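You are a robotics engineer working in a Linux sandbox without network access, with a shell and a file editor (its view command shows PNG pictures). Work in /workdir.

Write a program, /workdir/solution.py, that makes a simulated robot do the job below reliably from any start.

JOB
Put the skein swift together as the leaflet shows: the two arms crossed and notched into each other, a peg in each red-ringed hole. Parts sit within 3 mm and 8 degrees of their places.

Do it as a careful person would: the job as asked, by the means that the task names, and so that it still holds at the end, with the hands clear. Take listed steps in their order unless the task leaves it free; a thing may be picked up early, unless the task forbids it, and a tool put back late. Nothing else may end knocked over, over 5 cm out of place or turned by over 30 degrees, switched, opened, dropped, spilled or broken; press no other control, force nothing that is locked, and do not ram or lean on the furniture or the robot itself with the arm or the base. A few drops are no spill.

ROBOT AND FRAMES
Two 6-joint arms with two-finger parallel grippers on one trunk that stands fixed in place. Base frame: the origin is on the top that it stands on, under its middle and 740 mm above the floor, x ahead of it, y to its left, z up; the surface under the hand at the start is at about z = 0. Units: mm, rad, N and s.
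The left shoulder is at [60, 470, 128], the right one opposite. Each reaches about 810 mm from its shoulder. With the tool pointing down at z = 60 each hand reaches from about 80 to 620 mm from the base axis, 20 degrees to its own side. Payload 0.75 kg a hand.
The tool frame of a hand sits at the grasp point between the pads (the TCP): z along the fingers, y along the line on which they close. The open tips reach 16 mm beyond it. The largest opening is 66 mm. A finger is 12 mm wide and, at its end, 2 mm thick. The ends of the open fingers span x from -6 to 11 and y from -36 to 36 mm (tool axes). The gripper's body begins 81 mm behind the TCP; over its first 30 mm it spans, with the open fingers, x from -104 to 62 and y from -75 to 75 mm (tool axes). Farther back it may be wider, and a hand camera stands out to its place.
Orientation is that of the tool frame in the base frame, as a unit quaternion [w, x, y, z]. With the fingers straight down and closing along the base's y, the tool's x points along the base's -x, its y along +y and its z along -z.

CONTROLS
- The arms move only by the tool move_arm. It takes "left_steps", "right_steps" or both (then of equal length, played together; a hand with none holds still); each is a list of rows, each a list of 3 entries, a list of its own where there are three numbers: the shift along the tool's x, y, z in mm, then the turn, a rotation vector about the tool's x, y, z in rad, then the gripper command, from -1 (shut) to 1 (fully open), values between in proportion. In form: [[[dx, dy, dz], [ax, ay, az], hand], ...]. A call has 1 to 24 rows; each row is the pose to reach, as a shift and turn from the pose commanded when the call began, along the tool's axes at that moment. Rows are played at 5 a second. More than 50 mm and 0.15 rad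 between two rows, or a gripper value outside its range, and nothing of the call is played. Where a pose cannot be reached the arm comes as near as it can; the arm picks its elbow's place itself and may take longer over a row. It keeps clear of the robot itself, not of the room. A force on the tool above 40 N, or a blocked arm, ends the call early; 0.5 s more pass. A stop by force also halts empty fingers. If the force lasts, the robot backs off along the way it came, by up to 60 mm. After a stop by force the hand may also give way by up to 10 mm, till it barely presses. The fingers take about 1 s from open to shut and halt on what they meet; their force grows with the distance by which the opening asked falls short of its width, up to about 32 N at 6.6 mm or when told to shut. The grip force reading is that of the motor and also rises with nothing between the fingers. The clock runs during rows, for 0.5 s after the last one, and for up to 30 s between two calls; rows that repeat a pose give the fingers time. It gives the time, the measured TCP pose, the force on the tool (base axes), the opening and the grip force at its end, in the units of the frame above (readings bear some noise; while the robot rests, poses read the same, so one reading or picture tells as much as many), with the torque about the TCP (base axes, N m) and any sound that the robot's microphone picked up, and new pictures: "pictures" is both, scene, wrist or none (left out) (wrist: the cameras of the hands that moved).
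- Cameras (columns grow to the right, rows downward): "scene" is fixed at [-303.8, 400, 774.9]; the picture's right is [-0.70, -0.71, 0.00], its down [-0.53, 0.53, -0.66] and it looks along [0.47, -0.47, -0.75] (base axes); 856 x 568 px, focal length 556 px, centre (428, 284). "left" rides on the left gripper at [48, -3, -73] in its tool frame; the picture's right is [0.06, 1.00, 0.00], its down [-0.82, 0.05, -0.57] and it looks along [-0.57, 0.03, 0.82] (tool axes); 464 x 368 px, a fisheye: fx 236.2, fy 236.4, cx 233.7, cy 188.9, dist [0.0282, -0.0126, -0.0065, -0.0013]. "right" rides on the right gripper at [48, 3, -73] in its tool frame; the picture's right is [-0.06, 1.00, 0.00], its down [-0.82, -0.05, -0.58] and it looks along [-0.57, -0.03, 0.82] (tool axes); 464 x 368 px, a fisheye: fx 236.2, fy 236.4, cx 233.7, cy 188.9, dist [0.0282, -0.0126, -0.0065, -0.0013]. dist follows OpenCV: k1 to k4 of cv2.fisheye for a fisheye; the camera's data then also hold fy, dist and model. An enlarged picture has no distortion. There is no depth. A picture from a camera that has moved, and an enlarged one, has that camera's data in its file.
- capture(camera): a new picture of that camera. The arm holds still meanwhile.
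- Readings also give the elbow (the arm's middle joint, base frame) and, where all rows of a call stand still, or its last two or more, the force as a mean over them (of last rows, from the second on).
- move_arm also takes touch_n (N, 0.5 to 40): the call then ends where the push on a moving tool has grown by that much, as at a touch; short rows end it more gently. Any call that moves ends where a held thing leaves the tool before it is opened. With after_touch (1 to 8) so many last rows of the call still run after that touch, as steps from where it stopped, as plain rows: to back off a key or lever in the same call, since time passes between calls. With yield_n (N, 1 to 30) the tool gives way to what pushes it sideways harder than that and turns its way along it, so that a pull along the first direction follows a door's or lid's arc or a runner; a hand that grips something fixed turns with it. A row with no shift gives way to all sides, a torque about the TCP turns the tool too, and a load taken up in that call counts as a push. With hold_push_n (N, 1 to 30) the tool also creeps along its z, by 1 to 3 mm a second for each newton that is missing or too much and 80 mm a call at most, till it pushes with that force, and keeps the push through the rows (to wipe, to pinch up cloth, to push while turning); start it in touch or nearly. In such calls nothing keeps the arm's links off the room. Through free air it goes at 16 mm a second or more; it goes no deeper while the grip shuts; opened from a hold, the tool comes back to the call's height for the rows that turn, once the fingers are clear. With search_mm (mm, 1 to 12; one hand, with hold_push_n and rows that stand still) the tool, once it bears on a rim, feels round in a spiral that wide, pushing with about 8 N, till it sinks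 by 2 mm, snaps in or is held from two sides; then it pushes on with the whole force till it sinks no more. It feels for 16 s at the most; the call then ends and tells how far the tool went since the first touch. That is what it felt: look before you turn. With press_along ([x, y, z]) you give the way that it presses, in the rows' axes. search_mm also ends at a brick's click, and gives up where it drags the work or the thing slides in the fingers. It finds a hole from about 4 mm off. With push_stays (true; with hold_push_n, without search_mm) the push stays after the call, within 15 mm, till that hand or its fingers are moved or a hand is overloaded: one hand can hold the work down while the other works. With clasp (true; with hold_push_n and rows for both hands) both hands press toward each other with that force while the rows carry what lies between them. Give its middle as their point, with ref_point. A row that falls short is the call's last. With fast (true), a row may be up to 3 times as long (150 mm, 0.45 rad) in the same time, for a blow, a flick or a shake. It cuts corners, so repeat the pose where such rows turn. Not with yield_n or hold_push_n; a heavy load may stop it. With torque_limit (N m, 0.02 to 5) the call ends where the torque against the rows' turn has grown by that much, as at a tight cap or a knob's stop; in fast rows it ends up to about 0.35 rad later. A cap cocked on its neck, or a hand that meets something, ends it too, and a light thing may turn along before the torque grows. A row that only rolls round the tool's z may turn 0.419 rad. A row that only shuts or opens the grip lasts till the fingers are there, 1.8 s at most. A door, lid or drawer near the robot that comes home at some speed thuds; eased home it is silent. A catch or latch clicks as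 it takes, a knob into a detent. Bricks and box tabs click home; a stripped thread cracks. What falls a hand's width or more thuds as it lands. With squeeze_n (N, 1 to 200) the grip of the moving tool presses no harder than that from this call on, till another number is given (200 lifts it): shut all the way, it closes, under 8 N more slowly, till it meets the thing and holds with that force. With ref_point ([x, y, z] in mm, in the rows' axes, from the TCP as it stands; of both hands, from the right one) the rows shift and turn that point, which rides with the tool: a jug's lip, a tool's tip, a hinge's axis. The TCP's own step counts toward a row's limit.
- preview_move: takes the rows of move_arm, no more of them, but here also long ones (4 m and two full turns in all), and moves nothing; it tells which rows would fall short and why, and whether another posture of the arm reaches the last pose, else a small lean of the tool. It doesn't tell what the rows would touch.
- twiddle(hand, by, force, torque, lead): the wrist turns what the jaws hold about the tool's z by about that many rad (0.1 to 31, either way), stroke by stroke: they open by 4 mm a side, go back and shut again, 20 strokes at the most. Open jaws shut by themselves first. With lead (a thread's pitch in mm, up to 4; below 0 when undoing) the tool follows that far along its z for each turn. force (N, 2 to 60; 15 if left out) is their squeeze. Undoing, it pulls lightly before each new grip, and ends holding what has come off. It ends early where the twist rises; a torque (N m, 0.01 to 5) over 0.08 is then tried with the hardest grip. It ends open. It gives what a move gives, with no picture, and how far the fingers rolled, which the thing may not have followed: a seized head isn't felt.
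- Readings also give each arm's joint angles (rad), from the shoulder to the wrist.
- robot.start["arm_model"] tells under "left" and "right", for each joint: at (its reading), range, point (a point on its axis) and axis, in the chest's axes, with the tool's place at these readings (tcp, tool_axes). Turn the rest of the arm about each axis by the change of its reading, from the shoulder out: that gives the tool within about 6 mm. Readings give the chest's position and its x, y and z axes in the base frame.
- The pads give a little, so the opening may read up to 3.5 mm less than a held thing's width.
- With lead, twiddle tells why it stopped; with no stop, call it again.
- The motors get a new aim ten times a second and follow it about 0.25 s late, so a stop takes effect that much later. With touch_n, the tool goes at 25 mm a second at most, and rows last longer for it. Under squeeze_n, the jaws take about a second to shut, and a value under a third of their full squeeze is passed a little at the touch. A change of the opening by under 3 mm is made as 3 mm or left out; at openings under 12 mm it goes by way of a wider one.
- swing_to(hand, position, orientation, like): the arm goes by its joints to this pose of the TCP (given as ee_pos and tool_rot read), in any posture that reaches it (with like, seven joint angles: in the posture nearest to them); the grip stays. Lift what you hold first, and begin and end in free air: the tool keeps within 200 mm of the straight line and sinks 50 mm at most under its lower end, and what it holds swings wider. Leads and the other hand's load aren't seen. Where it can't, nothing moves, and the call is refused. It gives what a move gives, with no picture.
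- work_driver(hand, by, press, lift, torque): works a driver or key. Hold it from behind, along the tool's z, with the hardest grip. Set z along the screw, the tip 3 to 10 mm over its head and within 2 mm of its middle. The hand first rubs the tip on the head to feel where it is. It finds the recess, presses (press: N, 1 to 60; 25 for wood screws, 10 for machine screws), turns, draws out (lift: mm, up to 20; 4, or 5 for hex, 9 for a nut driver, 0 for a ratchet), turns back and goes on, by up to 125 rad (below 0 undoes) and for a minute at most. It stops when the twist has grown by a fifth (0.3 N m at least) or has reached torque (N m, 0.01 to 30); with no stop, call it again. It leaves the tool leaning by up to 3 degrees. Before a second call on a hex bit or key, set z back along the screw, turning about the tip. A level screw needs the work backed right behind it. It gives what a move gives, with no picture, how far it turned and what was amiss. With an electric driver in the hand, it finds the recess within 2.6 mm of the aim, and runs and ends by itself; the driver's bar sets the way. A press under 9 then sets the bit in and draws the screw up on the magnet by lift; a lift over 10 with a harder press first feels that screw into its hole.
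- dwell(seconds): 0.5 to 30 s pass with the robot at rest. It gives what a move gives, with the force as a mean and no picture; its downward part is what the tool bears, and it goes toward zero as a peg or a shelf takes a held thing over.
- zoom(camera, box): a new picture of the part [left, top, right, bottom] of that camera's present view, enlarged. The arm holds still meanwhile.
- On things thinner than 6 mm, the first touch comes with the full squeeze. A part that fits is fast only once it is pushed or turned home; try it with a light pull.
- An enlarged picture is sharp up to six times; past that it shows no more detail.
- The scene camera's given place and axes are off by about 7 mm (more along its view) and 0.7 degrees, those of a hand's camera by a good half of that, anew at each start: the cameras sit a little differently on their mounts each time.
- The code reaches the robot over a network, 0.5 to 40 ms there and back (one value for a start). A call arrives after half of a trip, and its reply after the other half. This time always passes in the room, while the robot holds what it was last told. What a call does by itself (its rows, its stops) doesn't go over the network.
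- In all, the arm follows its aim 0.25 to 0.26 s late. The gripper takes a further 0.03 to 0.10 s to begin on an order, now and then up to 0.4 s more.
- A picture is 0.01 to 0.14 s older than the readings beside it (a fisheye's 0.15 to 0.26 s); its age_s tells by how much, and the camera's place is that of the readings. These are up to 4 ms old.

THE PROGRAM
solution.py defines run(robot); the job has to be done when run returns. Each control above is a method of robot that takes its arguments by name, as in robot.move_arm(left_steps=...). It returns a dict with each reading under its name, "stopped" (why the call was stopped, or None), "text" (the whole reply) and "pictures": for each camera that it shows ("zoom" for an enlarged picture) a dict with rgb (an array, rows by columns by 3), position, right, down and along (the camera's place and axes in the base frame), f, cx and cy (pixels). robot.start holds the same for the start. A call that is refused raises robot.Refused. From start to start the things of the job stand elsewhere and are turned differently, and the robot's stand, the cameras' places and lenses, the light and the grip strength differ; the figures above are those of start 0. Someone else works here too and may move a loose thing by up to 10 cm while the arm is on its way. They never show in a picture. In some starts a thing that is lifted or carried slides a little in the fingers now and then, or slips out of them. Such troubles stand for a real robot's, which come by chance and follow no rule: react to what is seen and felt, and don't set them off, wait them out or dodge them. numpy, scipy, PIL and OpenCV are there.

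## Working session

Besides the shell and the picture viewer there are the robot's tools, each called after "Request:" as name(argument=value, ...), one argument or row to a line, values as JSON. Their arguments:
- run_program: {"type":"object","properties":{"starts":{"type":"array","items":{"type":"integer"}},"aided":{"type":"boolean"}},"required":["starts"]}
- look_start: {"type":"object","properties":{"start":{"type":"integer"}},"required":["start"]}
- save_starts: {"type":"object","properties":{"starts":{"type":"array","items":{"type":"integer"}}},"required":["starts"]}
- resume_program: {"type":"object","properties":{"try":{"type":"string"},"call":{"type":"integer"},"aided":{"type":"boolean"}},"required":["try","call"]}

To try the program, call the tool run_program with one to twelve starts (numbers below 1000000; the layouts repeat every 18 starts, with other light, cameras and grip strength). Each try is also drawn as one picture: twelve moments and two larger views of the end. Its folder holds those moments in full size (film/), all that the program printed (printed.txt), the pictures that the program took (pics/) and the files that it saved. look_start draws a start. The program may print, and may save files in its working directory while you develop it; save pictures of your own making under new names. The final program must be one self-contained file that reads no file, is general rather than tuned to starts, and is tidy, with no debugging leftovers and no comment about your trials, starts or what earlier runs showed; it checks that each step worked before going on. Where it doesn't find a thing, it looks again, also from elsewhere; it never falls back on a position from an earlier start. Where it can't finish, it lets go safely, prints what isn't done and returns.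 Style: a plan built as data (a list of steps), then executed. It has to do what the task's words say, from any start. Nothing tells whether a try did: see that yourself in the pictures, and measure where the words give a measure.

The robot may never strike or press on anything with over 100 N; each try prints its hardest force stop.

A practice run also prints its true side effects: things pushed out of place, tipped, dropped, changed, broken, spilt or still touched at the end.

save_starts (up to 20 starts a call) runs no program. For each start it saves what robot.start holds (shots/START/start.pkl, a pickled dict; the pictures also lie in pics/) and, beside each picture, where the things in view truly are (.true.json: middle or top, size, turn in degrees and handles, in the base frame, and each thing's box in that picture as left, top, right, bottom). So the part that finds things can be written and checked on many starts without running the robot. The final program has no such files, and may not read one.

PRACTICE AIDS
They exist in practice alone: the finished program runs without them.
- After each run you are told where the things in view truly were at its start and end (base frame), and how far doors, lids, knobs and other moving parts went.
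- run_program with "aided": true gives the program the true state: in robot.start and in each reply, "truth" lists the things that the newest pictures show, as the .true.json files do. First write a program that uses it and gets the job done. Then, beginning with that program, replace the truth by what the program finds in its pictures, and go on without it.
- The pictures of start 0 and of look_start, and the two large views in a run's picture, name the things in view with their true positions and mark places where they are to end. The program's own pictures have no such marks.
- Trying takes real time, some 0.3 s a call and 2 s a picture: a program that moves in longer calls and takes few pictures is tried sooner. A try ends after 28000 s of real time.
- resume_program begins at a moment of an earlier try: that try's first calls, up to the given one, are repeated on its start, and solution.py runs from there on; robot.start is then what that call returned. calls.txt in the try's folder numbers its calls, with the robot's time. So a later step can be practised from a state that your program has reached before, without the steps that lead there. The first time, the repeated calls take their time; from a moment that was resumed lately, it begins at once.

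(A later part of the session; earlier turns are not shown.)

View /workdir/v/scenes2.png

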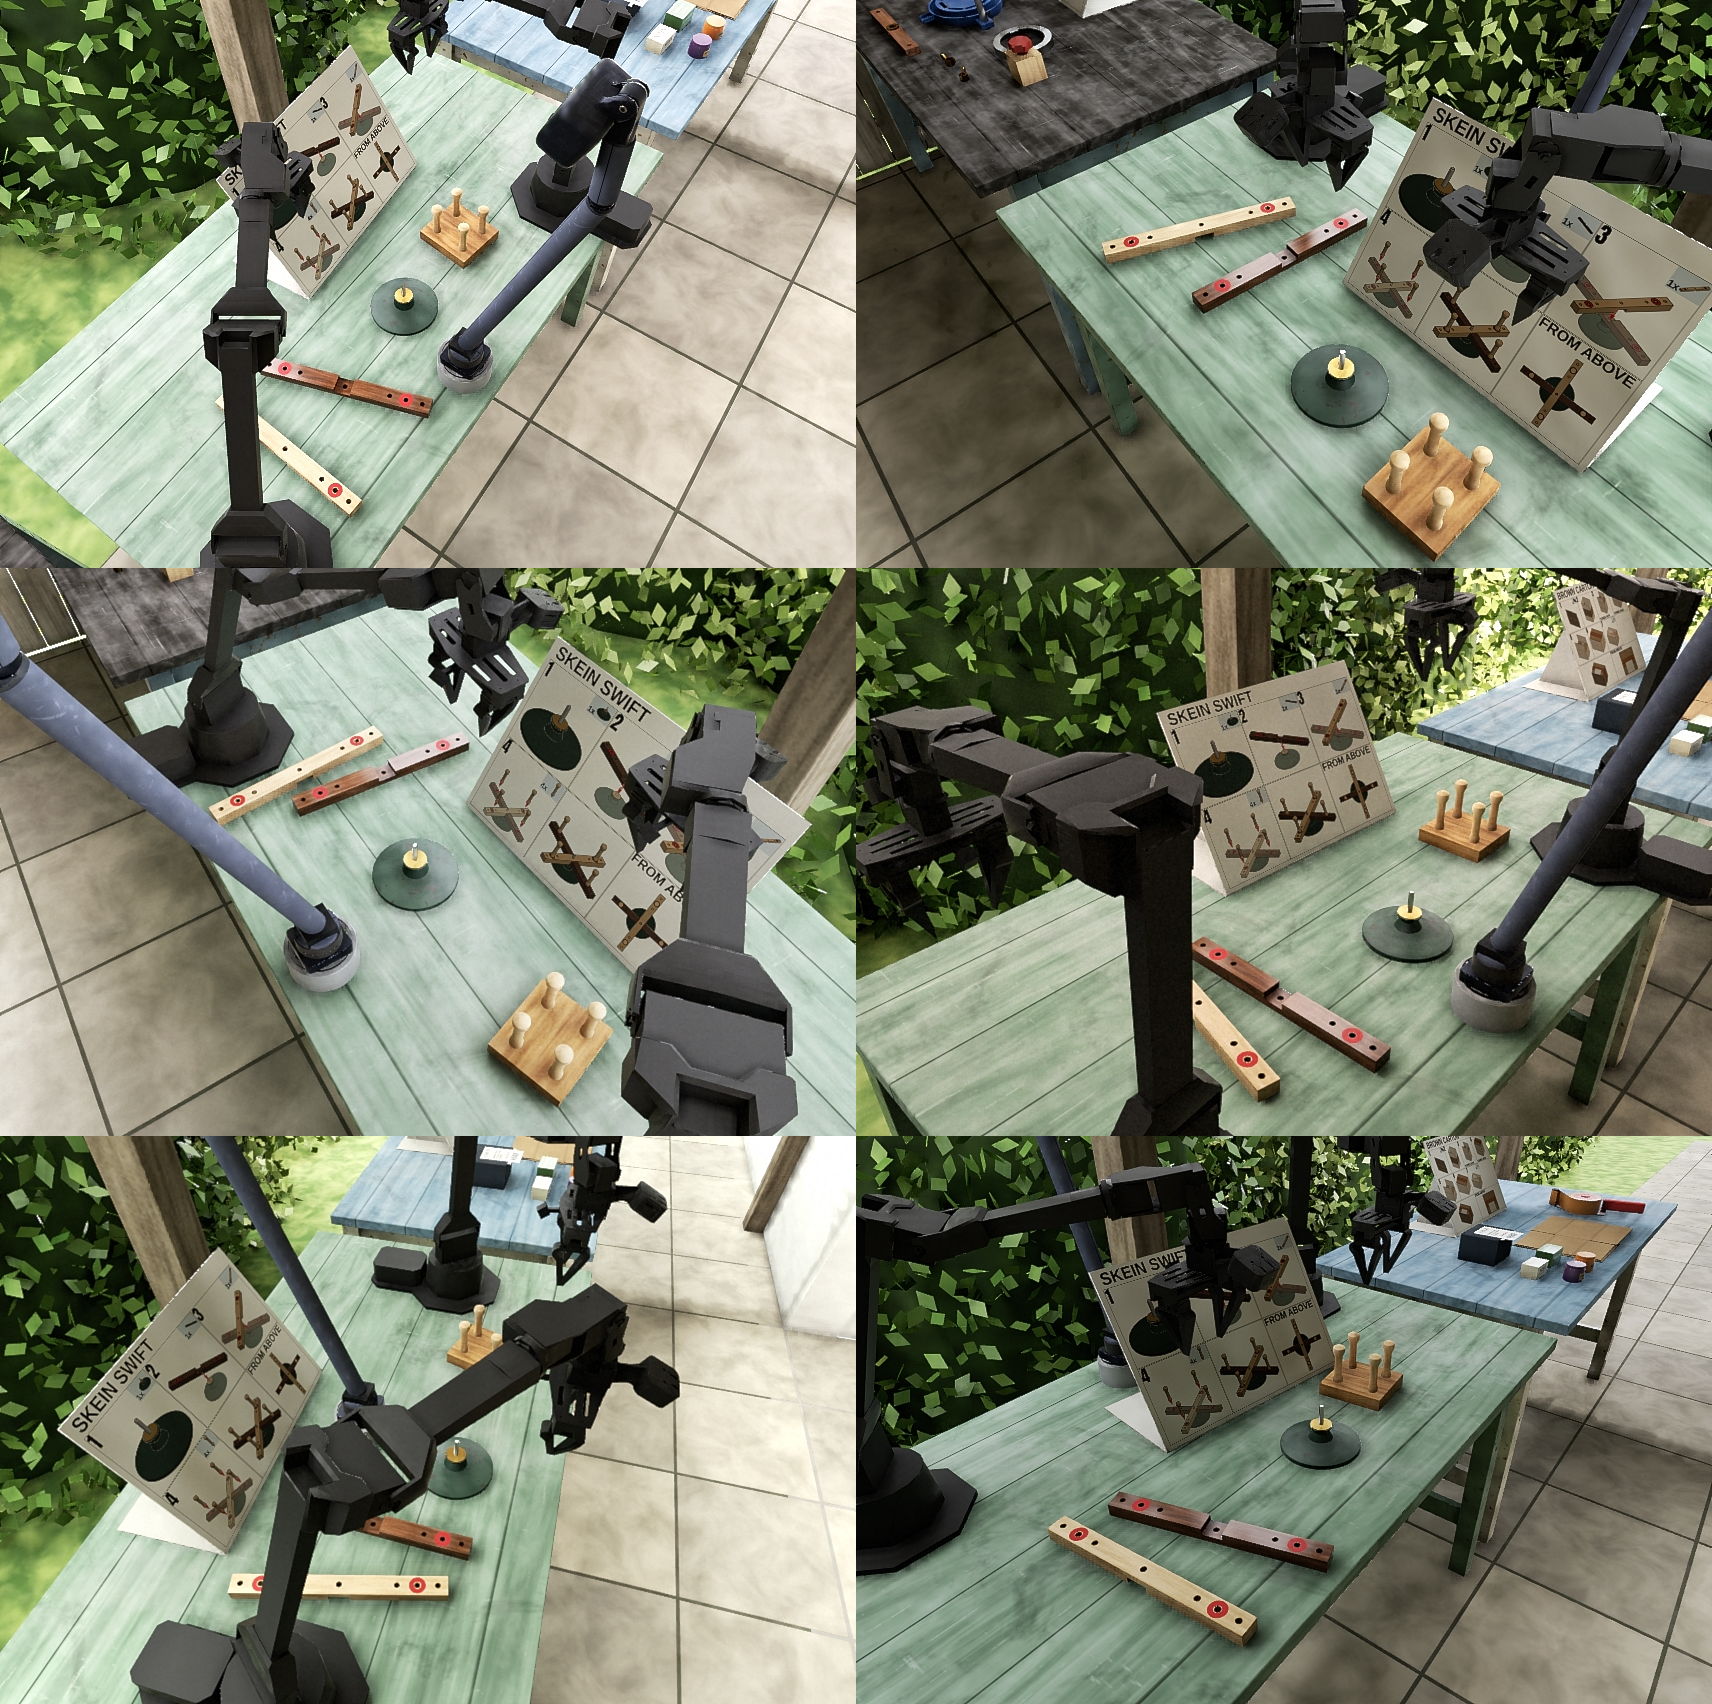

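Request:
look_start(
  start=4,
)

```text
time: 0.0
left_ee_pos: [285.7, 35.8, 271.8]
left_tool_rot: [-0.004, 0.003, 1.0, 0.008]
left_ft_force: [-1.4, 3.1, -2.4]
left_ft_torque: [-0.12, 0.02, -0.01]
left_width: 66.0
left_grip_force: 0.1
left_joint angles: [1.091, 0.639, 0.0, 0.454, 0.002, 2.066, 1.086]
left_elbow: [165.1, 268.8, 333.1]
right_ee_pos: [433.1, -339.4, 225.1]
right_tool_rot: [-0.007, -0.001, 1.0, -0.004]
right_ft_force: [-0.3, 0.2, -0.2]
right_ft_torque: [-0.02, -0.02, 0.01]
right_width: 66.0
right_grip_force: 0.1
right_joint angles: [0.337, 0.131, 0.0, 1.415, -0.002, 1.611, 0.333]
right_elbow: [152.9, -437.0, 418.0]
chest position: [-0.1, -0.0, 128.1]
chest axes: [[1.0, 0.0004, 0.0], [-0.0004, 1.0, 0.0], [0.0, 0.0, 1.0]]
pictures: runs/002_start4/pics/000_scene.png, runs/002_start4/pics/000_right.png, runs/002_start4/pics/000_left.png
```

View /workdir/runs/002_start4/pics/000_scene.png

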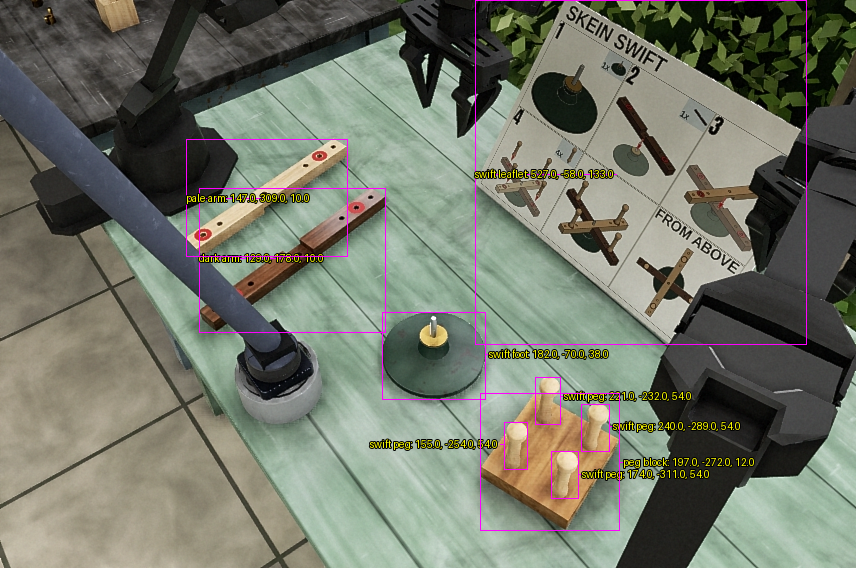

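```bash
cd /workdir; cat > solution.py <<'E'
import numpy as np
def run(robot):
    T=robot.start['truth']
    print(T)
    for t in (T if isinstance(T,list) else T['things']):
        b=t['box']
        if isinstance(b,dict): b=b.get('scene')
        if not b: continue
        cx,cy=(b[0]+b[2])/2,(b[1]+b[3])/2
        w=max(b[2]-b[0],(b[3]-b[1])*1.5)*0.55
        box=[max(0,int(cx-w)),max(0,int(cy-w/1.5)),min(856,int(cx+w)),min(568,int(cy+w/1.5))]
        try:
            r=robot.zoom(camera='scene',box=box)
            p=r['pictures']['zoom']
            print(t['name'],box,p['rgb'].shape,{k:v for k,v in p.items() if k!='rgb'})
        except robot.Refused as e: print('ref',e)
    print(r['text'])
E
```

```text
(no output)
```

Request:
run_program(
  starts=[15,1],
  aided=true,
)

```text
start 15: the program crashed; ended at 0 s after 0 calls; force stops 0; side effects: none; picture: runs/003_start15/film.png
truly, at the start (base frame, mm): swift foot middle [165.0, -53.0, 38.0], turned -126.0 degrees; dark arm middle [200.0, 180.0, 10.0], turned 1.0 degrees; pale arm middle [261.0, 265.0, 10.0], turned -13.0 degrees; swift peg middle [219.0, -328.0, 54.0], turned -90.0 degrees; swift peg middle [289.0, -328.0, 54.0], turned -90.0 degrees; swift peg middle [219.0, -388.0, 54.0], turned -90.0 degrees; swift peg middle [289.0, -388.0, 54.0], turned -90.0 degrees; peg block middle [254.0, -358.0, 12.0], turned -90.0 degrees; swift leaflet middle [512.0, -157.0, 133.0], turned -94.0 degrees
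truly, at the end (base frame, mm): swift foot middle [165.0, -53.0, 38.0], turned -126.0 degrees; dark arm middle [200.0, 180.0, 10.0], turned 1.0 degrees; pale arm middle [261.0, 265.0, 10.0], turned -13.0 degrees; swift peg middle [219.0, -328.0, 54.0], turned -90.0 degrees; swift peg middle [289.0, -328.0, 54.0], turned -90.0 degrees; swift peg middle [219.0, -388.0, 54.0], turned -90.0 degrees; swift peg middle [289.0, -388.0, 54.0], turned -90.0 degrees; peg block middle [254.0, -358.0, 12.0], turned -90.0 degrees; swift leaflet middle [512.0, -157.0, 133.0], turned -94.0 degrees
[{'name': 'swift foot', 'centre': [165.0, -53.0, 38.0], 'size': [132.0, 132.0, 76.0], 'yaw': -126.0, 'tilt': 0, 'foot_top_z': [0.0, 76.0]}, {'name': 'dark arm', 'centre': [200.0, 180.0, 10.0], 'size': [320.0, 30.0, 20.0], 'yaw': 1.0, 'tilt': 0, 'foot_top_z': [0.0, 20.0]}, {'name': 'pale arm', 'centre': [261.0, 265.0, 10.0], 'size': [320.0, 30.0, 20.0], 'yaw': -13.0, 'tilt': 0, 'foot_top_z': [0.0, 20.0]}, {'name': 'swift peg', 'centre': [219.0, -328.0, 54.0], 'size': [22.0, 22.0, 85.0], 'yaw': -90.0, 'tilt': 0, 'foot_top_z': [11.0, 96.0]}, {'name': 'swift peg', 'centre': [289.0, -328.0, 54.0], 'size': [22.0, 22.0, 85.0], 'yaw': -90.0, 'tilt': 0, 'foot_top_z': [11.0, 96.0]}, {'name': 'swift peg', 'centre': [219.0, -388.0, 54.0], 'size': [22.0, 22.0, 85.0], 'yaw': -90.0, 'tilt': 0, 'foot_top_z': [11.0, 96.0]}, {'name': 'swift peg', 'centre': [289.0, -388.0, 54.0], 'size': [22.0, 22.0, 85.0], 'yaw': -90.0, 'tilt': 0, 'foot_top_z': [11.0, 96.0]}, {'name': 'peg block', 'centre': [254.0, -358.0, 12.0], 'size': [110.0, 120.0, 24.0], 'yaw': -90.0, 'tilt': 0, 'foot_top_z': [0.0, 24.0]}, {'name': 'swift leaflet', 'centre': [512.0, -157.0, 133.0], 'size': [420.0, 193.0, 265.0], 'yaw': -94.0, 'tilt': 0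, 'foot_top_z': [0.0, 265.0]}]
Traceback (most recent call last):
  File "solution.py", line 6, in run
    b=t['box']
      ~^^^^^^^
KeyError: 'box'

start 1: the program crashed; ended at 0 s after 0 calls; force stops 0; side effects: none; picture: runs/003_start1/film.png
truly, at the start (base frame, mm): swift foot middle [182.0, -50.0, 38.0], turned -104.0 degrees; dark arm middle [175.0, 104.0, 10.0], turned -6.0 degrees; pale arm middle [196.0, 242.0, 10.0], turned -20.0 degrees; swift peg middle [211.0, -318.0, 54.0], turned -60.0 degrees; swift peg middle [271.0, -283.0, 54.0], turned -60.0 degrees; swift peg middle [241.0, -370.0, 54.0], turned -60.0 degrees; swift peg middle [301.0, -335.0, 54.0], turned -60.0 degrees; peg block middle [256.0, -327.0, 12.0], turned -60.0 degrees; swift leaflet middle [494.0, 29.0, 133.0], turned -97.0 degrees
truly, at the end (base frame, mm): swift foot middle [182.0, -50.0, 38.0], turned -104.0 degrees; dark arm middle [175.0, 104.0, 10.0], turned -6.0 degrees; pale arm middle [196.0, 242.0, 10.0], turned -20.0 degrees; swift peg middle [211.0, -318.0, 54.0], turned -60.0 degrees; swift peg middle [271.0, -283.0, 54.0], turned -60.0 degrees; swift peg middle [241.0, -370.0, 54.0], turned -60.0 degrees; swift peg middle [301.0, -335.0, 54.0], turned -60.0 degrees; peg block middle [256.0, -327.0, 12.0], turned -60.0 degrees; swift leaflet middle [494.0, 29.0, 133.0], turned -97.0 degrees
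[{'name': 'swift foot', 'centre': [182.0, -50.0, 38.0], 'size': [132.0, 132.0, 76.0], 'yaw': -104.0, 'tilt': 0, 'foot_top_z': [0.0, 76.0]}, {'name': 'dark arm', 'centre': [175.0, 104.0, 10.0], 'size': [320.0, 30.0, 20.0], 'yaw': -6.0, 'tilt': 0, 'foot_top_z': [0.0, 20.0]}, {'name': 'pale arm', 'centre': [196.0, 242.0, 10.0], 'size': [320.0, 30.0, 20.0], 'yaw': -20.0, 'tilt': 0, 'foot_top_z': [0.0, 20.0]}, {'name': 'swift peg', 'centre': [211.0, -318.0, 54.0], 'size': [22.0, 22.0, 85.0], 'yaw': -60.0, 'tilt': 0, 'foot_top_z': [11.0, 96.0]}, {'name': 'swift peg', 'centre': [271.0, -283.0, 54.0], 'size': [22.0, 22.0, 85.0], 'yaw': -60.0, 'tilt': 0, 'foot_top_z': [11.0, 96.0]}, {'name': 'swift peg', 'centre': [241.0, -370.0, 54.0], 'size': [22.0, 22.0, 85.0], 'yaw': -60.0, 'tilt': 0, 'foot_top_z': [11.0, 96.0]}, {'name': 'swift peg', 'centre': [301.0, -335.0, 54.0], 'size': [22.0, 22.0, 85.0], 'yaw': -60.0, 'tilt': 0, 'foot_top_z': [11.0, 96.0]}, {'name': 'peg block', 'centre': [256.0, -327.0, 12.0], 'size': [110.0, 120.0, 24.0], 'yaw': -60.0, 'tilt': 0, 'foot_top_z': [0.0, 24.0]}, {'name': 'swift leaflet', 'centre': [494.0, 29.0, 133.0], 'size': [420.0, 193.0, 265.0], 'yaw': -97.0, 'tilt': 0, 'foot_top_z': [0.0, 265.0]}]
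Traceback (most recent call last):
  File "solution.py", line 6, in run
    b=t['box']
      ~^^^^^^^
KeyError: 'box'
```

```bash
cd /workdir; cat > solution.py <<'E'
import numpy as np
def run(robot):
    T=robot.start['truth']
    c=robot.start['pictures']['scene']
    def pr(p):
        d=np.array(p)-c['position']; z=d@c['along']
        return c['cx']+c['f']*(d@c['right'])/z, c['cy']+c['f']*(d@c['down'])/z, c['f']/z
    items=[]
    for t in T:
        if t['name']=='swift peg': continue
        if 'arm' in t['name']:
            a=np.radians(t['yaw']); u=np.array([np.cos(a),np.sin(a),0])
            for s in (-110,0,110): items.append((t['name'],np.array(t['centre'])+s*u,90))
        else: items.append((t['name'],t['centre'],max(t['size'])*0.75))
    for n,p,s in items:
        cx,cy,k=pr(p); w=s*k
        box=[max(0,int(cx-w)),max(0,int(cy-w/1.5)),min(856,int(cx+w)),min(568,int(cy+w/1.5))]
        try:
            r=robot.zoom(camera='scene',box=box)
            p=r['pictures']['zoom']
            print(n,box,p['rgb'].shape,{k:v for k,v in p.items() if k!='rgb'})
        except robot.Refused as e: print('ref',e)
    print(r['text'])
E
```

```text
(no output)
```

Request:
run_program(
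  starts=[15],
  aided=true,
)

```text
start 15: the program ran to its end; ended at 0 s after 9 calls; force stops 0; side effects: none; picture: runs/004_start15/film.png
truly, at the start (base frame, mm): swift foot middle [165.0, -53.0, 38.0], turned -126.0 degrees; dark arm middle [200.0, 180.0, 10.0], turned 1.0 degrees; pale arm middle [261.0, 265.0, 10.0], turned -13.0 degrees; swift peg middle [219.0, -328.0, 54.0], turned -90.0 degrees; swift peg middle [289.0, -328.0, 54.0], turned -90.0 degrees; swift peg middle [219.0, -388.0, 54.0], turned -90.0 degrees; swift peg middle [289.0, -388.0, 54.0], turned -90.0 degrees; peg block middle [254.0, -358.0, 12.0], turned -90.0 degrees; swift leaflet middle [512.0, -157.0, 133.0], turned -94.0 degrees
truly, at the end (base frame, mm): swift foot middle [165.0, -53.0, 38.0], turned -126.0 degrees; dark arm middle [200.0, 180.0, 10.0], turned 1.0 degrees; pale arm middle [261.0, 265.0, 10.0], turned -13.0 degrees; swift peg middle [219.0, -328.0, 54.0], turned -90.0 degrees; swift peg middle [289.0, -328.0, 54.0], turned -90.0 degrees; swift peg middle [219.0, -388.0, 54.0], turned -90.0 degrees; swift peg middle [289.0, -388.0, 54.0], turned -90.0 degrees; peg block middle [254.0, -358.0, 12.0], turned -90.0 degrees; swift leaflet middle [512.0, -157.0, 133.0], turned -94.0 degrees
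7. ,  709.9,  644. ]), 'right': array([-0.7454, -0.6666,  0.    ]), 'down': array([-0.3456,  0.3864, -0.8551]), 'along': array([ 0.5701, -0.6374, -0.5184]), 'f': 4531.2, 'cx': -301.8, 'cy': 0.0, 'age_s': 0.04}
dark arm [414, 407, 565, 507] (568, 856, 3) {'position': array([-287. ,  709.9,  644. ]), 'right': array([-0.7454, -0.6666,  0.    ]), 'down': array([-0.3456,  0.3864, -0.8551]), 'along': array([ 0.5701, -0.6374, -0.5184]), 'f': 4205.7, 'cx': 79.4, 'cy': -696.7, 'age_s': 0.09}
dark arm [349, 369, 491, 464] (568, 856, 3) {'position': array([-287. ,  709.9,  644. ]), 'right': array([-0.7454, -0.6666,  0.    ]), 'down': array([-0.3456,  0.3864, -0.8551]), 'along': array([ 0.5701, -0.6374, -0.5184]), 'f': 4435.8, 'cx': 475.8, 'cy': -508.2, 'age_s': 0.044}
dark arm [292, 336, 425, 425] (568, 856, 3) {'position': array([-287. ,  709.9,  644. ]), 'right': array([-0.7454, -0.6666,  0.    ]), 'down': array([-0.3456,  0.3864, -0.8551]), 'along': array([ 0.5701, -0.6374, -0.5184]), 'f': 4734.8, 'cx': 871.6, 'cy': -331.9, 'age_s': 0.084}
pale arm [306, 430, 464, 535] (568, 856, 3) {'position': array([-287. ,  709.9,  644. ]), 'right': array([-0.7454, -0.6666,  0.    ]), 'down': array([-0.3456,  0.3864, -0.8551]), 'along': array([ 0.5701, -0.6374, -0.5184]), 'f': 4013.3, 'cx': 660.6, 'cy': -789.8, 'age_s': 0.057}
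pale arm [265, 380, 410, 477] (568, 856, 3) {'position': array([-287. ,  709.9,  644. ]), 'right': array([-0.7454, -0.6666,  0.    ]), 'down': array([-0.3456,  0.3864, -0.8551]), 'along': array([ 0.5701, -0.6374, -0.5184]), 'f': 4344.3, 'cx': 957.9, 'cy': -562.1, 'age_s': 0.077}
pale arm [231, 338, 364, 427] (568, 856, 3) {'position': array([-287. ,  709.9,  644. ]), 'right': array([-0.7454, -0.6666,  0.    ]), 'down': array([-0.3456,  0.3864, -0.8551]), 'along': array([ 0.5701, -0.6374, -0.5184]), 'f': 4734.8, 'cx': 1260.9, 'cy': -344.6, 'age_s': 0.051}
peg block [551, 216, 652, 284] (568, 856, 3) {'position': array([-287. ,  709.9,  644. ]), 'right': array([-0.7454, -0.6666,  0.    ]), 'down': array([-0.3456,  0.3864, -0.8551]), 'along': array([ 0.5701, -0.6374, -0.5184]), 'f': 6197.0, 'cx': -1021.2, 'cy': 568.0, 'age_s': 0.091}
swift leaflet [234, 60, 601, 304] (568, 856, 3) {'position': array([-287. ,  709.9,  644. ]), 'right': array([-0.7454, -0.6666,  0.    ]), 'down': array([-0.3456,  0.3864, -0.8551]), 'along': array([ 0.5701, -0.6374, -0.5184]), 'f': 1727.0, 'cx': 452.4, 'cy': 521.4, 'age_s': 0.045}
2.33 times; it has an f, cx and cy of its own
```

```bash
cd /workdir; ls runs/004_start15 runs/004_start15/pics; cat runs/004_start15/calls.txt; python3 -c "
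from PIL import Image
import glob
f=sorted(glob.glob('runs/004_start15/pics/*zoom*.png'))
W=Image.new('RGB',(856*2,568*3))
for k,i in enumerate([0,2,3,5,7,8]):
    W.paste(Image.open(f[i]),((k%2)*856,(k//2)*568))
W.save('v/a.png')
"
```

```text
runs/004_start15:
calls.txt
film
film.png
pics
printed.txt
solution.py

runs/004_start15/pics:
000_left.json
000_left.png
000_right.json
000_right.png
000_scene.json
000_scene.png
001_zoom.json
001_zoom.png
002_zoom.json
002_zoom.png
003_zoom.json
003_zoom.png
004_zoom.json
004_zoom.png
005_zoom.json
005_zoom.png
006_zoom.json
006_zoom.png
007_zoom.json
007_zoom.png
008_zoom.json
008_zoom.png
009_zoom.json
009_zoom.png
1 0.1 s zoom
2 0.1 s zoom
3 0.1 s zoom
4 0.2 s zoom
5 0.2 s zoom
6 0.2 s zoom
7 0.3 s zoom
8 0.3 s zoom
9 0.3 s zoom
```

View /workdir/v/a.png

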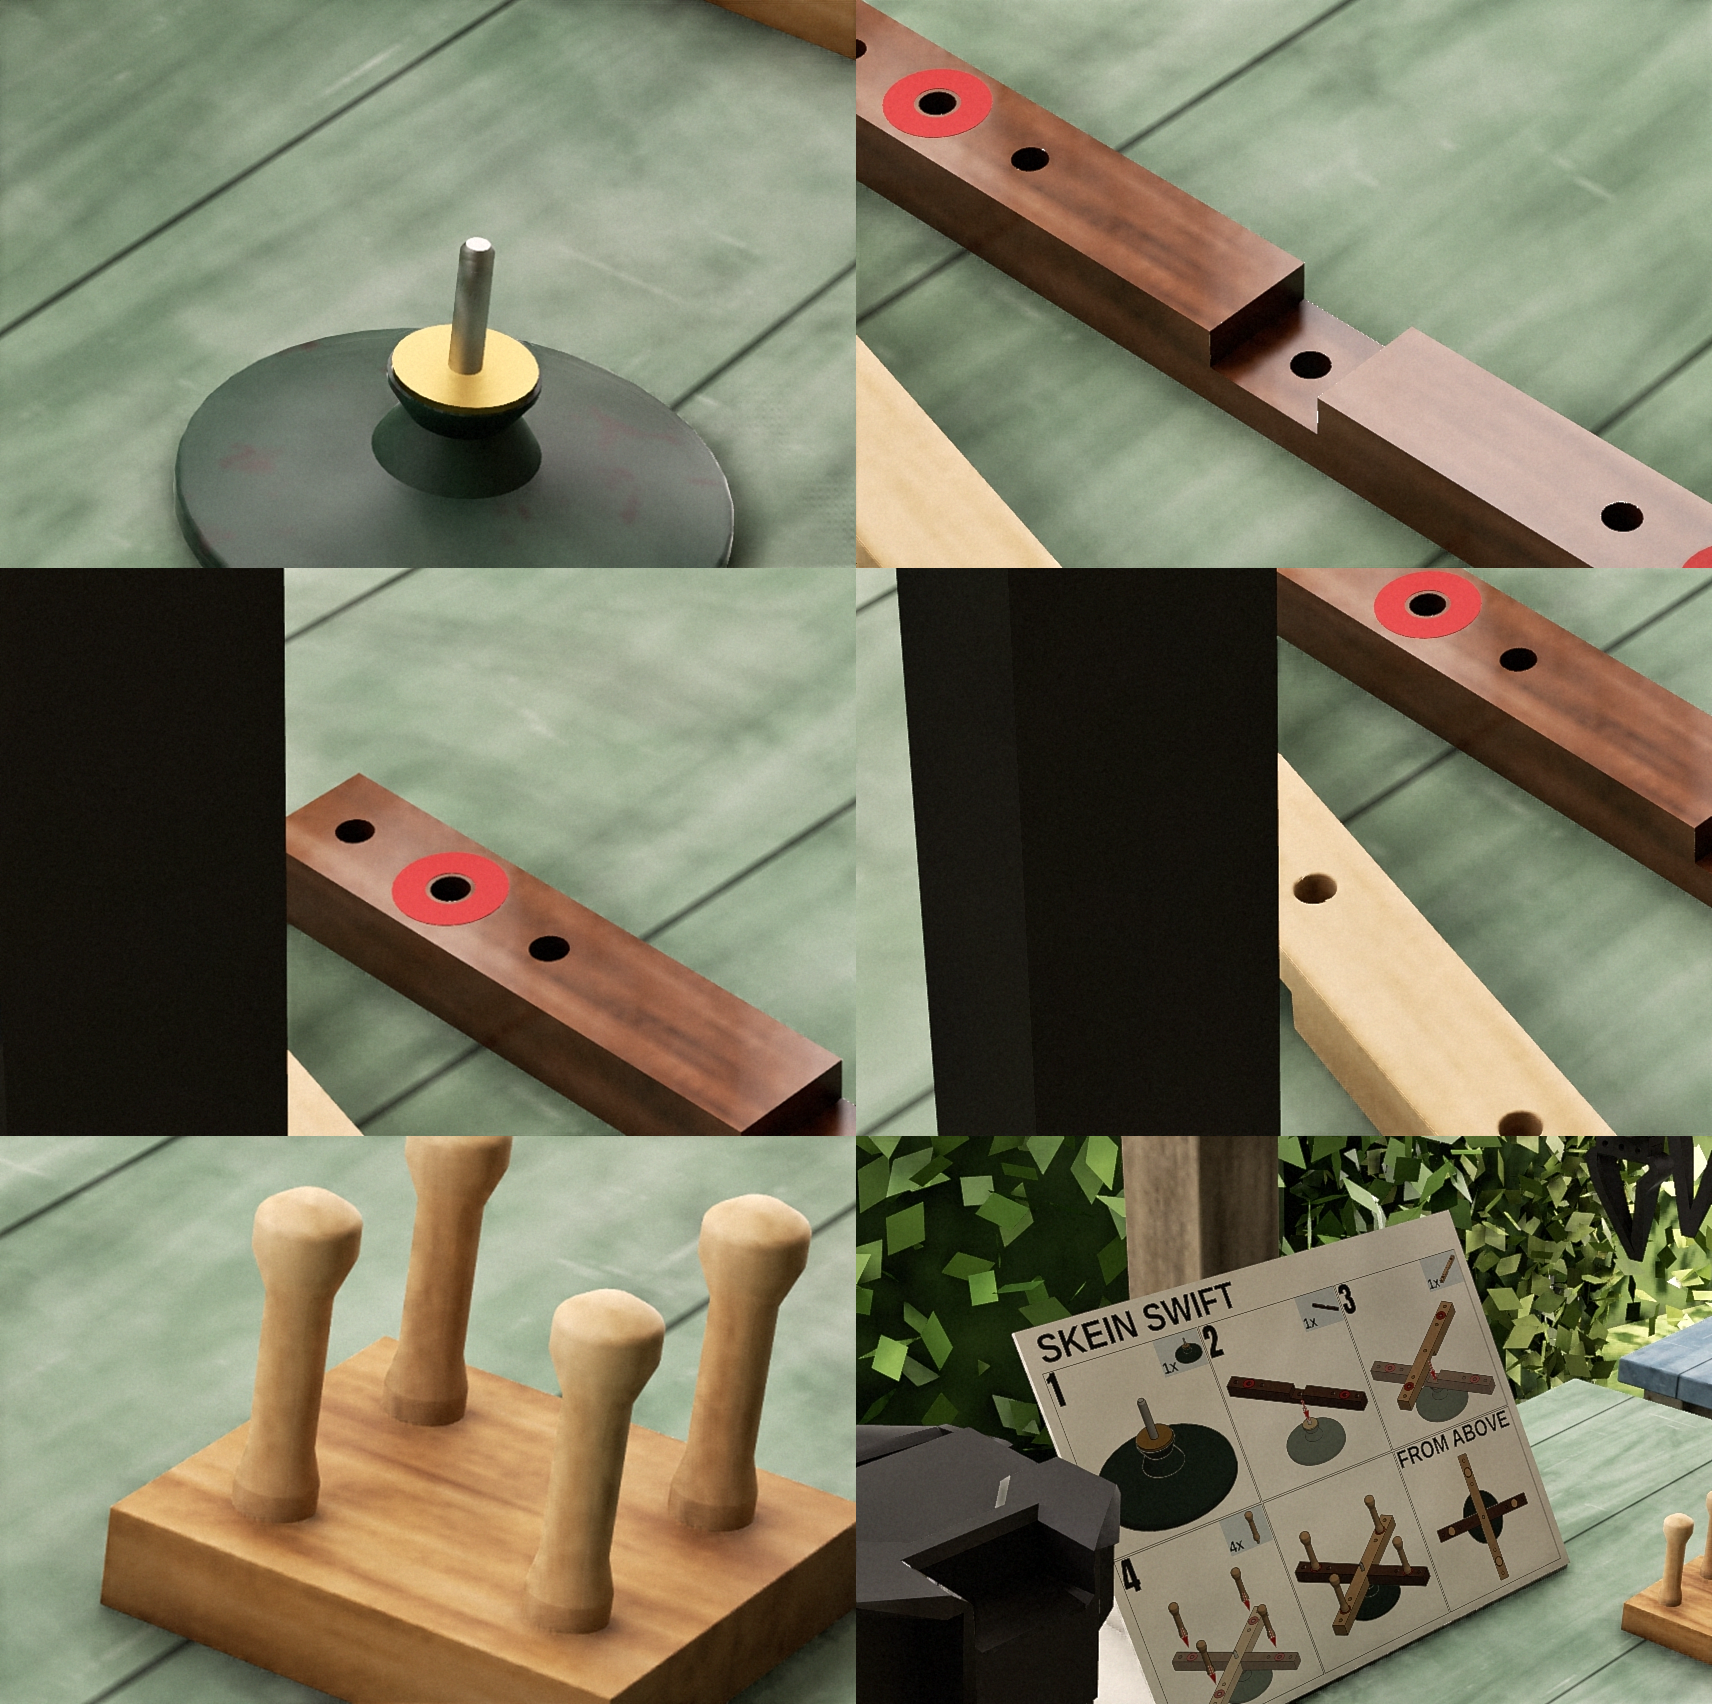

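```bash
cd /workdir; mkdir -p dev; cat > dev/base.py <<'E'
import numpy as np, pickle, cv2
from scipy.spatial.transform import Rotation as Rot
np.set_printoptions(precision=2,suppress=True,linewidth=150)
def q2R(q): return Rot.from_quat([q[1],q[2],q[3],q[0]]).as_matrix()
def toolR(yaw,lean=0.0):
    return Rot.from_euler('z',yaw).as_matrix()@Rot.from_euler('y',-lean).as_matrix()@np.diag([-1.,1,-1])
class H:
    def __init__(s,robot):
        s.r=robot; s.last=robot.start; s.g={'left':1.,'right':1.}; s.log=[]; s.truth=robot.start.get('truth'); s.n=0
    def call(s,name,tag='',**k):
        r=getattr(s.r,name)(**k); s.n+=1
        if 'left_ee_pos' in r: s.last=r
        if r.get('truth'): s.truth=r['truth']
        s.log.append((name,tag,k,r)); return r
    def pose(s,h): return np.array(s.last[h+'_ee_pos']),q2R(s.last[h+'_tool_rot'])
    def rel(s,h,d,rv=(0,0,0),g=None,step=30,hold=1,**k):
        p,R=s.pose(h); d=R.T@np.array(d,float); rv=R.T@np.array(rv,float)
        if g is not None: s.g[h]=g
        n=max(1,int(np.ceil(max(np.linalg.norm(d)/step,np.linalg.norm(rv)/0.12))))
        if n+hold>24:
            s.rel(h,R@d/2,R@rv/2,step=step,hold=0,**k); return s.rel(h,R@d/2,R@rv/2,step=step,hold=hold,**k)
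        rows=[[list(d*(i+1)/n),list(rv*(i+1)/n),s.g[h]] for i in range(n)]
        rows+= [rows[-1]]*hold
        return s.call('move_arm',**{h+'_steps':rows},**k)
    def goto(s,h,p1,R1,it=1,**k):
        for i in range(it):
            p,R=s.pose(h)
            r=s.rel(h,np.array(p1)-p,Rot.from_matrix(R1@R.T).as_rotvec(),**k)
        return r
    def thing(s,n): return [t for t in s.truth if t['name']==n]
    def show(s,h,tag=''):
        r=s.last; print(tag,'t',r['time'],r[h+'_ee_pos'],'F',r[h+'_ft_force'],'w',r[h+'_width'],r[h+'_grip_force'],r['stopped'] or '')
    def save(s,f='log.pkl'):
        pickle.dump((s.r.start,s.log),open(f,'wb'))
E
cat > dev/e1.py <<'E'
def run(robot):
    b=H(robot); h='left'
    tgt=np.array([180,120,160.]); R=toolR(np.radians(-60),np.radians(20))
    for i in range(4):
        b.goto(h,tgt,R); b.show(h,'goto'); print('   rot err',np.degrees(Rot.from_matrix(R@b.pose(h)[1].T).as_rotvec()))
    print(b.last['text'])
    for ax in range(3):
        for sg,n in ((1,10),(-1,14)):
            out=[]
            p0=b.pose(h)[0]
            for i in range(n):
                d=np.zeros(3); d[ax]=sg*1.0
                b.rel(h,d); out.append(np.round(b.pose(h)[0]-p0,1).tolist())
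            print(ax,sg,out, b.last[h+'_ft_force'])
    r=b.call('capture',camera=h)
    r=b.call('zoom',camera=h,box=[140,60,330,210]); print(r['text'], {k:(v if k!='rgb' else v.shape) for k,v in r['pictures']['zoom'].items()})
    r=b.call('zoom',camera=h,box=[0,0,120,100]); print(r['text'], {k:(v if k!='rgb' else v.shape) for k,v in r['pictures']['zoom'].items()})
    r=b.call('zoom',camera=h,box=[0,0,464,368]); print(r['text'], {k:(v if k!='rgb' else v.shape) for k,v in r['pictures']['zoom'].items()})
    print(list(r.keys()))
    r=b.call('preview_move',left_steps=[[[-300,0,0],[0,0,0],1]]); print(r)
    b.save()
E
cat dev/base.py dev/e1.py > solution.py
```

```text
(no output)
```

Request:
run_program(
  starts=[0],
  aided=true,
)

```text
start 0: the program ran to its end; ended at 74 s after 81 calls; force stops 0; side effects: none; picture: runs/005_start0/film.png
truly, at the start (base frame, mm): swift foot middle [199.0, -78.0, 38.0], turned -97.0 degrees; dark arm middle [116.0, 156.0, 10.0], turned 0.0 degrees; pale arm middle [122.0, 259.0, 10.0], turned 9.0 degrees; swift peg middle [197.0, -217.0, 54.0], turned -93.0 degrees; swift peg middle [267.0, -220.0, 54.0], turned -93.0 degrees; swift peg middle [194.0, -277.0, 54.0], turned -93.0 degrees; swift peg middle [264.0, -280.0, 54.0], turned -93.0 degrees; swift leaflet middle [476.0, 14.0, 133.0], turned -72.0 degrees; peg block middle [230.0, -248.0, 12.0], turned -93.0 degrees
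truly, at the end (base frame, mm): swift foot middle [199.0, -78.0, 38.0], turned -97.0 degrees; dark arm middle [116.0, 156.0, 10.0], turned 0.0 degrees; pale arm middle [122.0, 259.0, 10.0], turned 9.0 degrees; swift peg middle [197.0, -217.0, 54.0], turned -93.0 degrees; swift peg middle [267.0, -220.0, 54.0], turned -93.0 degrees; swift peg middle [194.0, -277.0, 54.0], turned -93.0 degrees; swift peg middle [264.0, -280.0, 54.0], turned -93.0 degrees; peg block middle [230.0, -248.0, 12.0], turned -93.0 degrees; swift leaflet middle [476.0, 14.0, 133.0], turned -72.0 degrees
: array([ 0.43, -0.7 , -0.56]), 'f': 492.0, 'cx': 228.3, 'cy': 366.1, 'age_s': 0.201, 'rgb': (464, 464, 3)}
1.14 times; it has an f, cx and cy of its own {'position': array([138.5, 177. , 214.6]), 'right': array([ 0.84,  0.54, -0.03]), 'down': array([ 0.33, -0.46,  0.82]), 'along': array([ 0.43, -0.7 , -0.56]), 'f': 270.1, 'cx': 579.1, 'cy': 579.1, 'age_s': 0.174, 'rgb': (464, 464, 3)}
0.46 times; it has an f, cx and cy of its own {'position': array([138.5, 177. , 214.6]), 'right': array([ 0.84,  0.54, -0.03]), 'down': array([ 0.33, -0.46,  0.82]), 'along': array([ 0.43, -0.7 , -0.56]), 'f': 108.2, 'cx': 231.8, 'cy': 231.8, 'age_s': 0.201, 'rgb': (464, 464, 3)}
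['stopped', 'text', '0.46 times; it has an f, cx and cy of its own', 'truth', 'pictures']
{'stopped': None, 'text': 'left hand would fall short: row 1 (row 1: the arm is stretched; short by 62.0 mm and 0.0 rad; no clear posture reaches the last pose from here; it does with the tool turned by [-0.454, -0.262, 0.0] rad about the base axes)', 'left hand would fall short': 'row 1 (row 1: the arm is stretched; short by 62.0 mm and 0.0 rad; no clear posture reaches the last pose from here; it does with the tool turned by [-0.454, -0.262, 0.0] rad about the base axes)', 'truth': [{'name': 'swift foot', 'centre': [199.0, -78.0, 38.0], 'size': [132.0, 132.0, 76.0], 'yaw': -97.0, 'tilt': 0, 'foot_top_z': [0.0, 76.0]}, {'name': 'dark arm', 'centre': [116.0, 156.0, 10.0], 'size': [320.0, 30.0, 20.0], 'yaw': 0.0, 'tilt': 0, 'foot_top_z': [0.0, 20.0]}, {'name': 'pale arm', 'centre': [122.0, 259.0, 10.0], 'size': [320.0, 30.0, 20.0], 'yaw': 9.0, 'tilt': 0, 'foot_top_z': [0.0, 20.0]}, {'name': 'swift peg', 'centre': [197.0, -217.0, 54.0], 'size': [22.0, 22.0, 85.0], 'yaw': -93.0, 'tilt': 0, 'foot_top_z': [11.0, 96.0]}, {'name': 'swift peg', 'centre': [267.0, -220.0, 54.0], 'size': [22.0, 22.0, 85.0], 'yaw': -93.0, 'tilt': 0, 'foot_top_z': [11.0, 96.0]}, {'name': 'swift peg', 'centre': [194.0, -277.0, 54.0], 'size': [22.0, 22.0, 85.0], 'yaw': -93.0, 'tilt': 0, 'foot_top_z': [11.0, 96.0]}, {'name': 'swift peg', 'centre': [264.0, -280.0, 54.0], 'size': [22.0, 22.0, 85.0], 'yaw': -93.0, 'tilt': 0, 'foot_top_z': [11.0, 96.0]}, {'name': 'peg block', 'centre': [230.0, -248.0, 12.0], 'size': [110.0, 120.0, 24.0], 'yaw': -93.0, 'tilt': 0, 'foot_top_z': [0.0, 24.0]}, {'name': 'swift leaflet', 'centre': [476.0, 14.0, 133.0], 'size': [420.0, 193.0, 265.0], 'yaw': -72.0, 'tilt': 0, 'foot_top_z': [0.0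, 265.0]}], 'pictures': {}}
```

```bash
cd /workdir; cut -c1-700 runs/005_start0/printed.txt | head -42; cat > dev/mont.py <<'E'
import sys
from PIL import Image
def mont(files,out,cols=3,size=None):
    ims=[Image.open(f).convert('RGB') if isinstance(f,str) else Image.fromarray(f) for f in files]
    if size: ims=[i.resize((size,int(i.height*size/i.width))) for i in ims]
    w=max(i.width for i in ims); h=max(i.height for i in ims)
    W=Image.new('RGB',(w*min(cols,len(ims)),h*((len(ims)+cols-1)//cols)))
    for k,i in enumerate(ims): W.paste(i,((k%cols)*w,(k//cols)*h))
    W.save(out)
if __name__=='__main__': mont(sys.argv[3:],sys.argv[1],int(sys.argv[2]))
E
ls runs/005_start0/pics/*.png | tail -4; python3 dev/mont.py v/a.png 4 $(ls runs/005_start0/pics/*.png | tail -4)
```

```text
goto t 2.8 [181.1, 119.4, 160.2] F [2.9, -9.6, 1.3] w 66.0 0.0 
   rot err [-0.06 -0.09 -0.62]
goto t 3.8 [180.4, 120.3, 160.0] F [2.8, -9.1, 1.1] w 66.0 0.1 
   rot err [0.16 0.29 0.24]
goto t 4.7 [179.2, 120.0, 160.0] F [2.3, -3.9, -2.3] w 66.0 0.1 
   rot err [0.05 0.33 0.16]
goto t 5.7 [178.2, 120.8, 159.6] F [-0.2, -1.7, -1.8] w 66.0 0.1 
   rot err [-0.06 -0.54  0.23]
time: 5.7
left_ee_pos: [178.2, 120.8, 159.6]
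left_tool_rot: [0.146, 0.494, 0.853, -0.089]
left_ft_force: [-0.2, -1.7, -1.8]
left_ft_torque: [-0.15, -0.09, -0.02]
left_width: 66.0
left_grip_force: 0.1
left_joint angles: [1.285, -0.147, 0.0, 2.007, -0.089, 0.946, 0.272]
left_elbow: [64.0, 455.1, 434.1]
right_ee_pos: [308.4, -344.2, 250.5]
right_tool_rot: [-0.005, -0.002, 1.0, -0.003]
right_ft_force: [4.6, 1.7, 3.8]
right_ft_torque: [-0.03, 0.25, 0.0]
right_width: 66.0
right_grip_force: 0.1
right_joint angles: [0.469, -0.258, 0.0, 1.772, 0.0, 1.639, 0.464]
right_elbow: [42.9, -478.9, 432.9]
left joints allow a turn about the tool's z of: [3.316, -2.793]
chest position: [0.1, -0.1, 127.9]
chest axes: [[1.0, 0.0, 0.0], [0.0, 1.0, 0.0], [0.0, 0.0, 1.0]]
0 1 [[1.3, 0.3, -0.1], [1.7, 0.5, -0.2], [2.5, 0.9, -0.2], [3.6, 1.0, -0.2], [5.1, 1.7, -0.2], [6.1, 2.0, -0.4], [6.2, 2.1, -0.4], [7.7, 2.6, -0.4], [8.6, 2.9, -0.2], [9.1, 3.1, -0.1]] [-2.6, 7.3, -3.5]
0 -1 [[0.0, 0.0, 0.0], [0.0, 0.0, 0.0], [-0.1, -0.1, 0.0], [-1.9, -0.7, -0.1], [-2.4, -1.0, -0.2], [-4.0, -1.6, 0.0], [-5.0, -1.9, -0.1], [-5.0, -1.9, -0.1], [-6.6, -2.6, -0.2], [-6.6, -2.6, -0.2], [-8.3, -3.2, -0.1], [-9.5, -3.4, 0.2], [-10.5, -3.7, 0.1], [-11.6, -4.2, 0.1]] [2.1, -6.4, 0.5]
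1 1 [[-0.5, 0.7, -0.9], [-0.4, 1.3, -0.6], [-0.6, 1.8, -0.3], [-1.0, 3.1, -1.1], [-1.1, 4.1, -0.5], [-0.9, 4.8, -0.4], [-1.0, 5.2, -0.3], [-0.4, 6.3, -0.3], [-0.5, 7.3, 0.6], [-0.8, 8.7, 0.0]] [1.7, -9.8, 1.3]
1 -1 [[0.0, 0.0, 0.0], [0.1, 0.0, 0.0], [0.1, 0.0, 0.0], [0.0, 0.0, 0.0], [0.0, 0.0, 0.0], [0.0, 0.0, 0.0], [0.6, -2.2, 1.2], [0.4, -3.0, -0.2], [-0.5, -3.6, 0.0], [0.1, -5.1, 0.7], [0.2, -5.6, 0.7], [0.2, -6.0, -0.1], [0.1, -7.2, -0.3], [-0.6, -7.9, -0.3]] [-2.2, 7.7, -1.7]
2 1 [[0.4, -1.6, 1.1], [0.1, -0.9, 0.9], [0.3, -1.2, 2.2], [0.4, -0.9, 2.1], [0.0, -1.0, 2.6], [-0.3, -0.4, 3.3], [-0.3, -0.4, 3.3], [0.2, -1.4, 5.3], [-0.2, -1.2, 6.1], [-0.3, -1.0, 6.1]] [-0.3, 3.2, -5.1]
2 -1 [[0.0, 0.0, 0.0], [0.0, 0.0, 0.0], [0.0, 0.0, 0.0], [0.2, -0.6, 0.3], [0.6, -2.0, 0.4], [0.7, -2.3, 0.5], [0.7, -2.7, 0.8], [0.7, -2.6, -0.2], [0.7, -2.9, -0.1], [0.8, -2.8, -1.1], [0.8, -2.8, -1.5], [0.6, -2.8, -2.5], [0.5, -2.7, -2.9], [0.5, -2.7, -3.2]] [0.4, -1.1, 4.8]
2.08 times; it has an f, cx and cy of its own {'position': array([138.5, 177. , 214.6]), 'right': array([ 0.84,  0.54, -0.03]), 'down': array([ 0.33, -0.46,  0.82]), 'along': array([ 0.43, -0.7 , -0.56]), 'f': 492.0, 'cx': 228.3, 'cy': 366.1, 'age_s': 0.201, 'rgb': (464, 464, 3)}
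1.14 times; it has an f, cx and cy of its own {'position': array([138.5, 177. , 214.6]), 'right': array([ 0.84,  0.54, -0.03]), 'down': array([ 0.33, -0.46,  0.82]), 'along': array([ 0.43, -0.7 , -0.56]), 'f': 270.1, 'cx': 579.1, 'cy': 579.1, 'age_s': 0.174, 'rgb': (464, 464, 3)}
0.46 times; it has an f, cx and cy of its own {'position': array([138.5, 177. , 214.6]), 'right': array([ 0.84,  0.54, -0.03]), 'down': array([ 0.33, -0.46,  0.82]), 'along': array([ 0.43, -0.7 , -0.56]), 'f': 108.2, 'cx': 231.8, 'cy': 231.8, 'age_s': 0.201, 'rgb': (464, 464, 3)}
['stopped', 'text', '0.46 times; it has an f, cx and cy of its own', 'truth', 'pictures']
{'stopped': None, 'text': 'left hand would fall short: row 1 (row 1: the arm is stretched; short by 62.0 mm and 0.0 rad; no clear posture reaches the last pose from here; it does with the tool turned by [-0.454, -0.262, 0.0] rad about the base axes)', 'left hand would fall short': 'row 1 (row 1: the arm is stretched; short by 62.0 mm and 0.0 rad; no clear posture reaches the last pose from here; it does with the tool turned by [-0.454, -0.262, 0.0] rad about the base axes)', 'truth': [{'name': 'swift foot', 'centre': [199.0, -78.0, 38.0], 'size': [132.0, 132.0, 76.0], 'yaw': -97.0, 'tilt': 0, 'foot_top_z': [0.0, 76.0]}, {'name': 'dark arm', 'centre': [116.0, 156.0, 10.0], 'size': [320.0, 30.
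runs/005_start0/pics/090_left.png
runs/005_start0/pics/091_zoom.png
runs/005_start0/pics/092_zoom.png
runs/005_start0/pics/093_zoom.png
```

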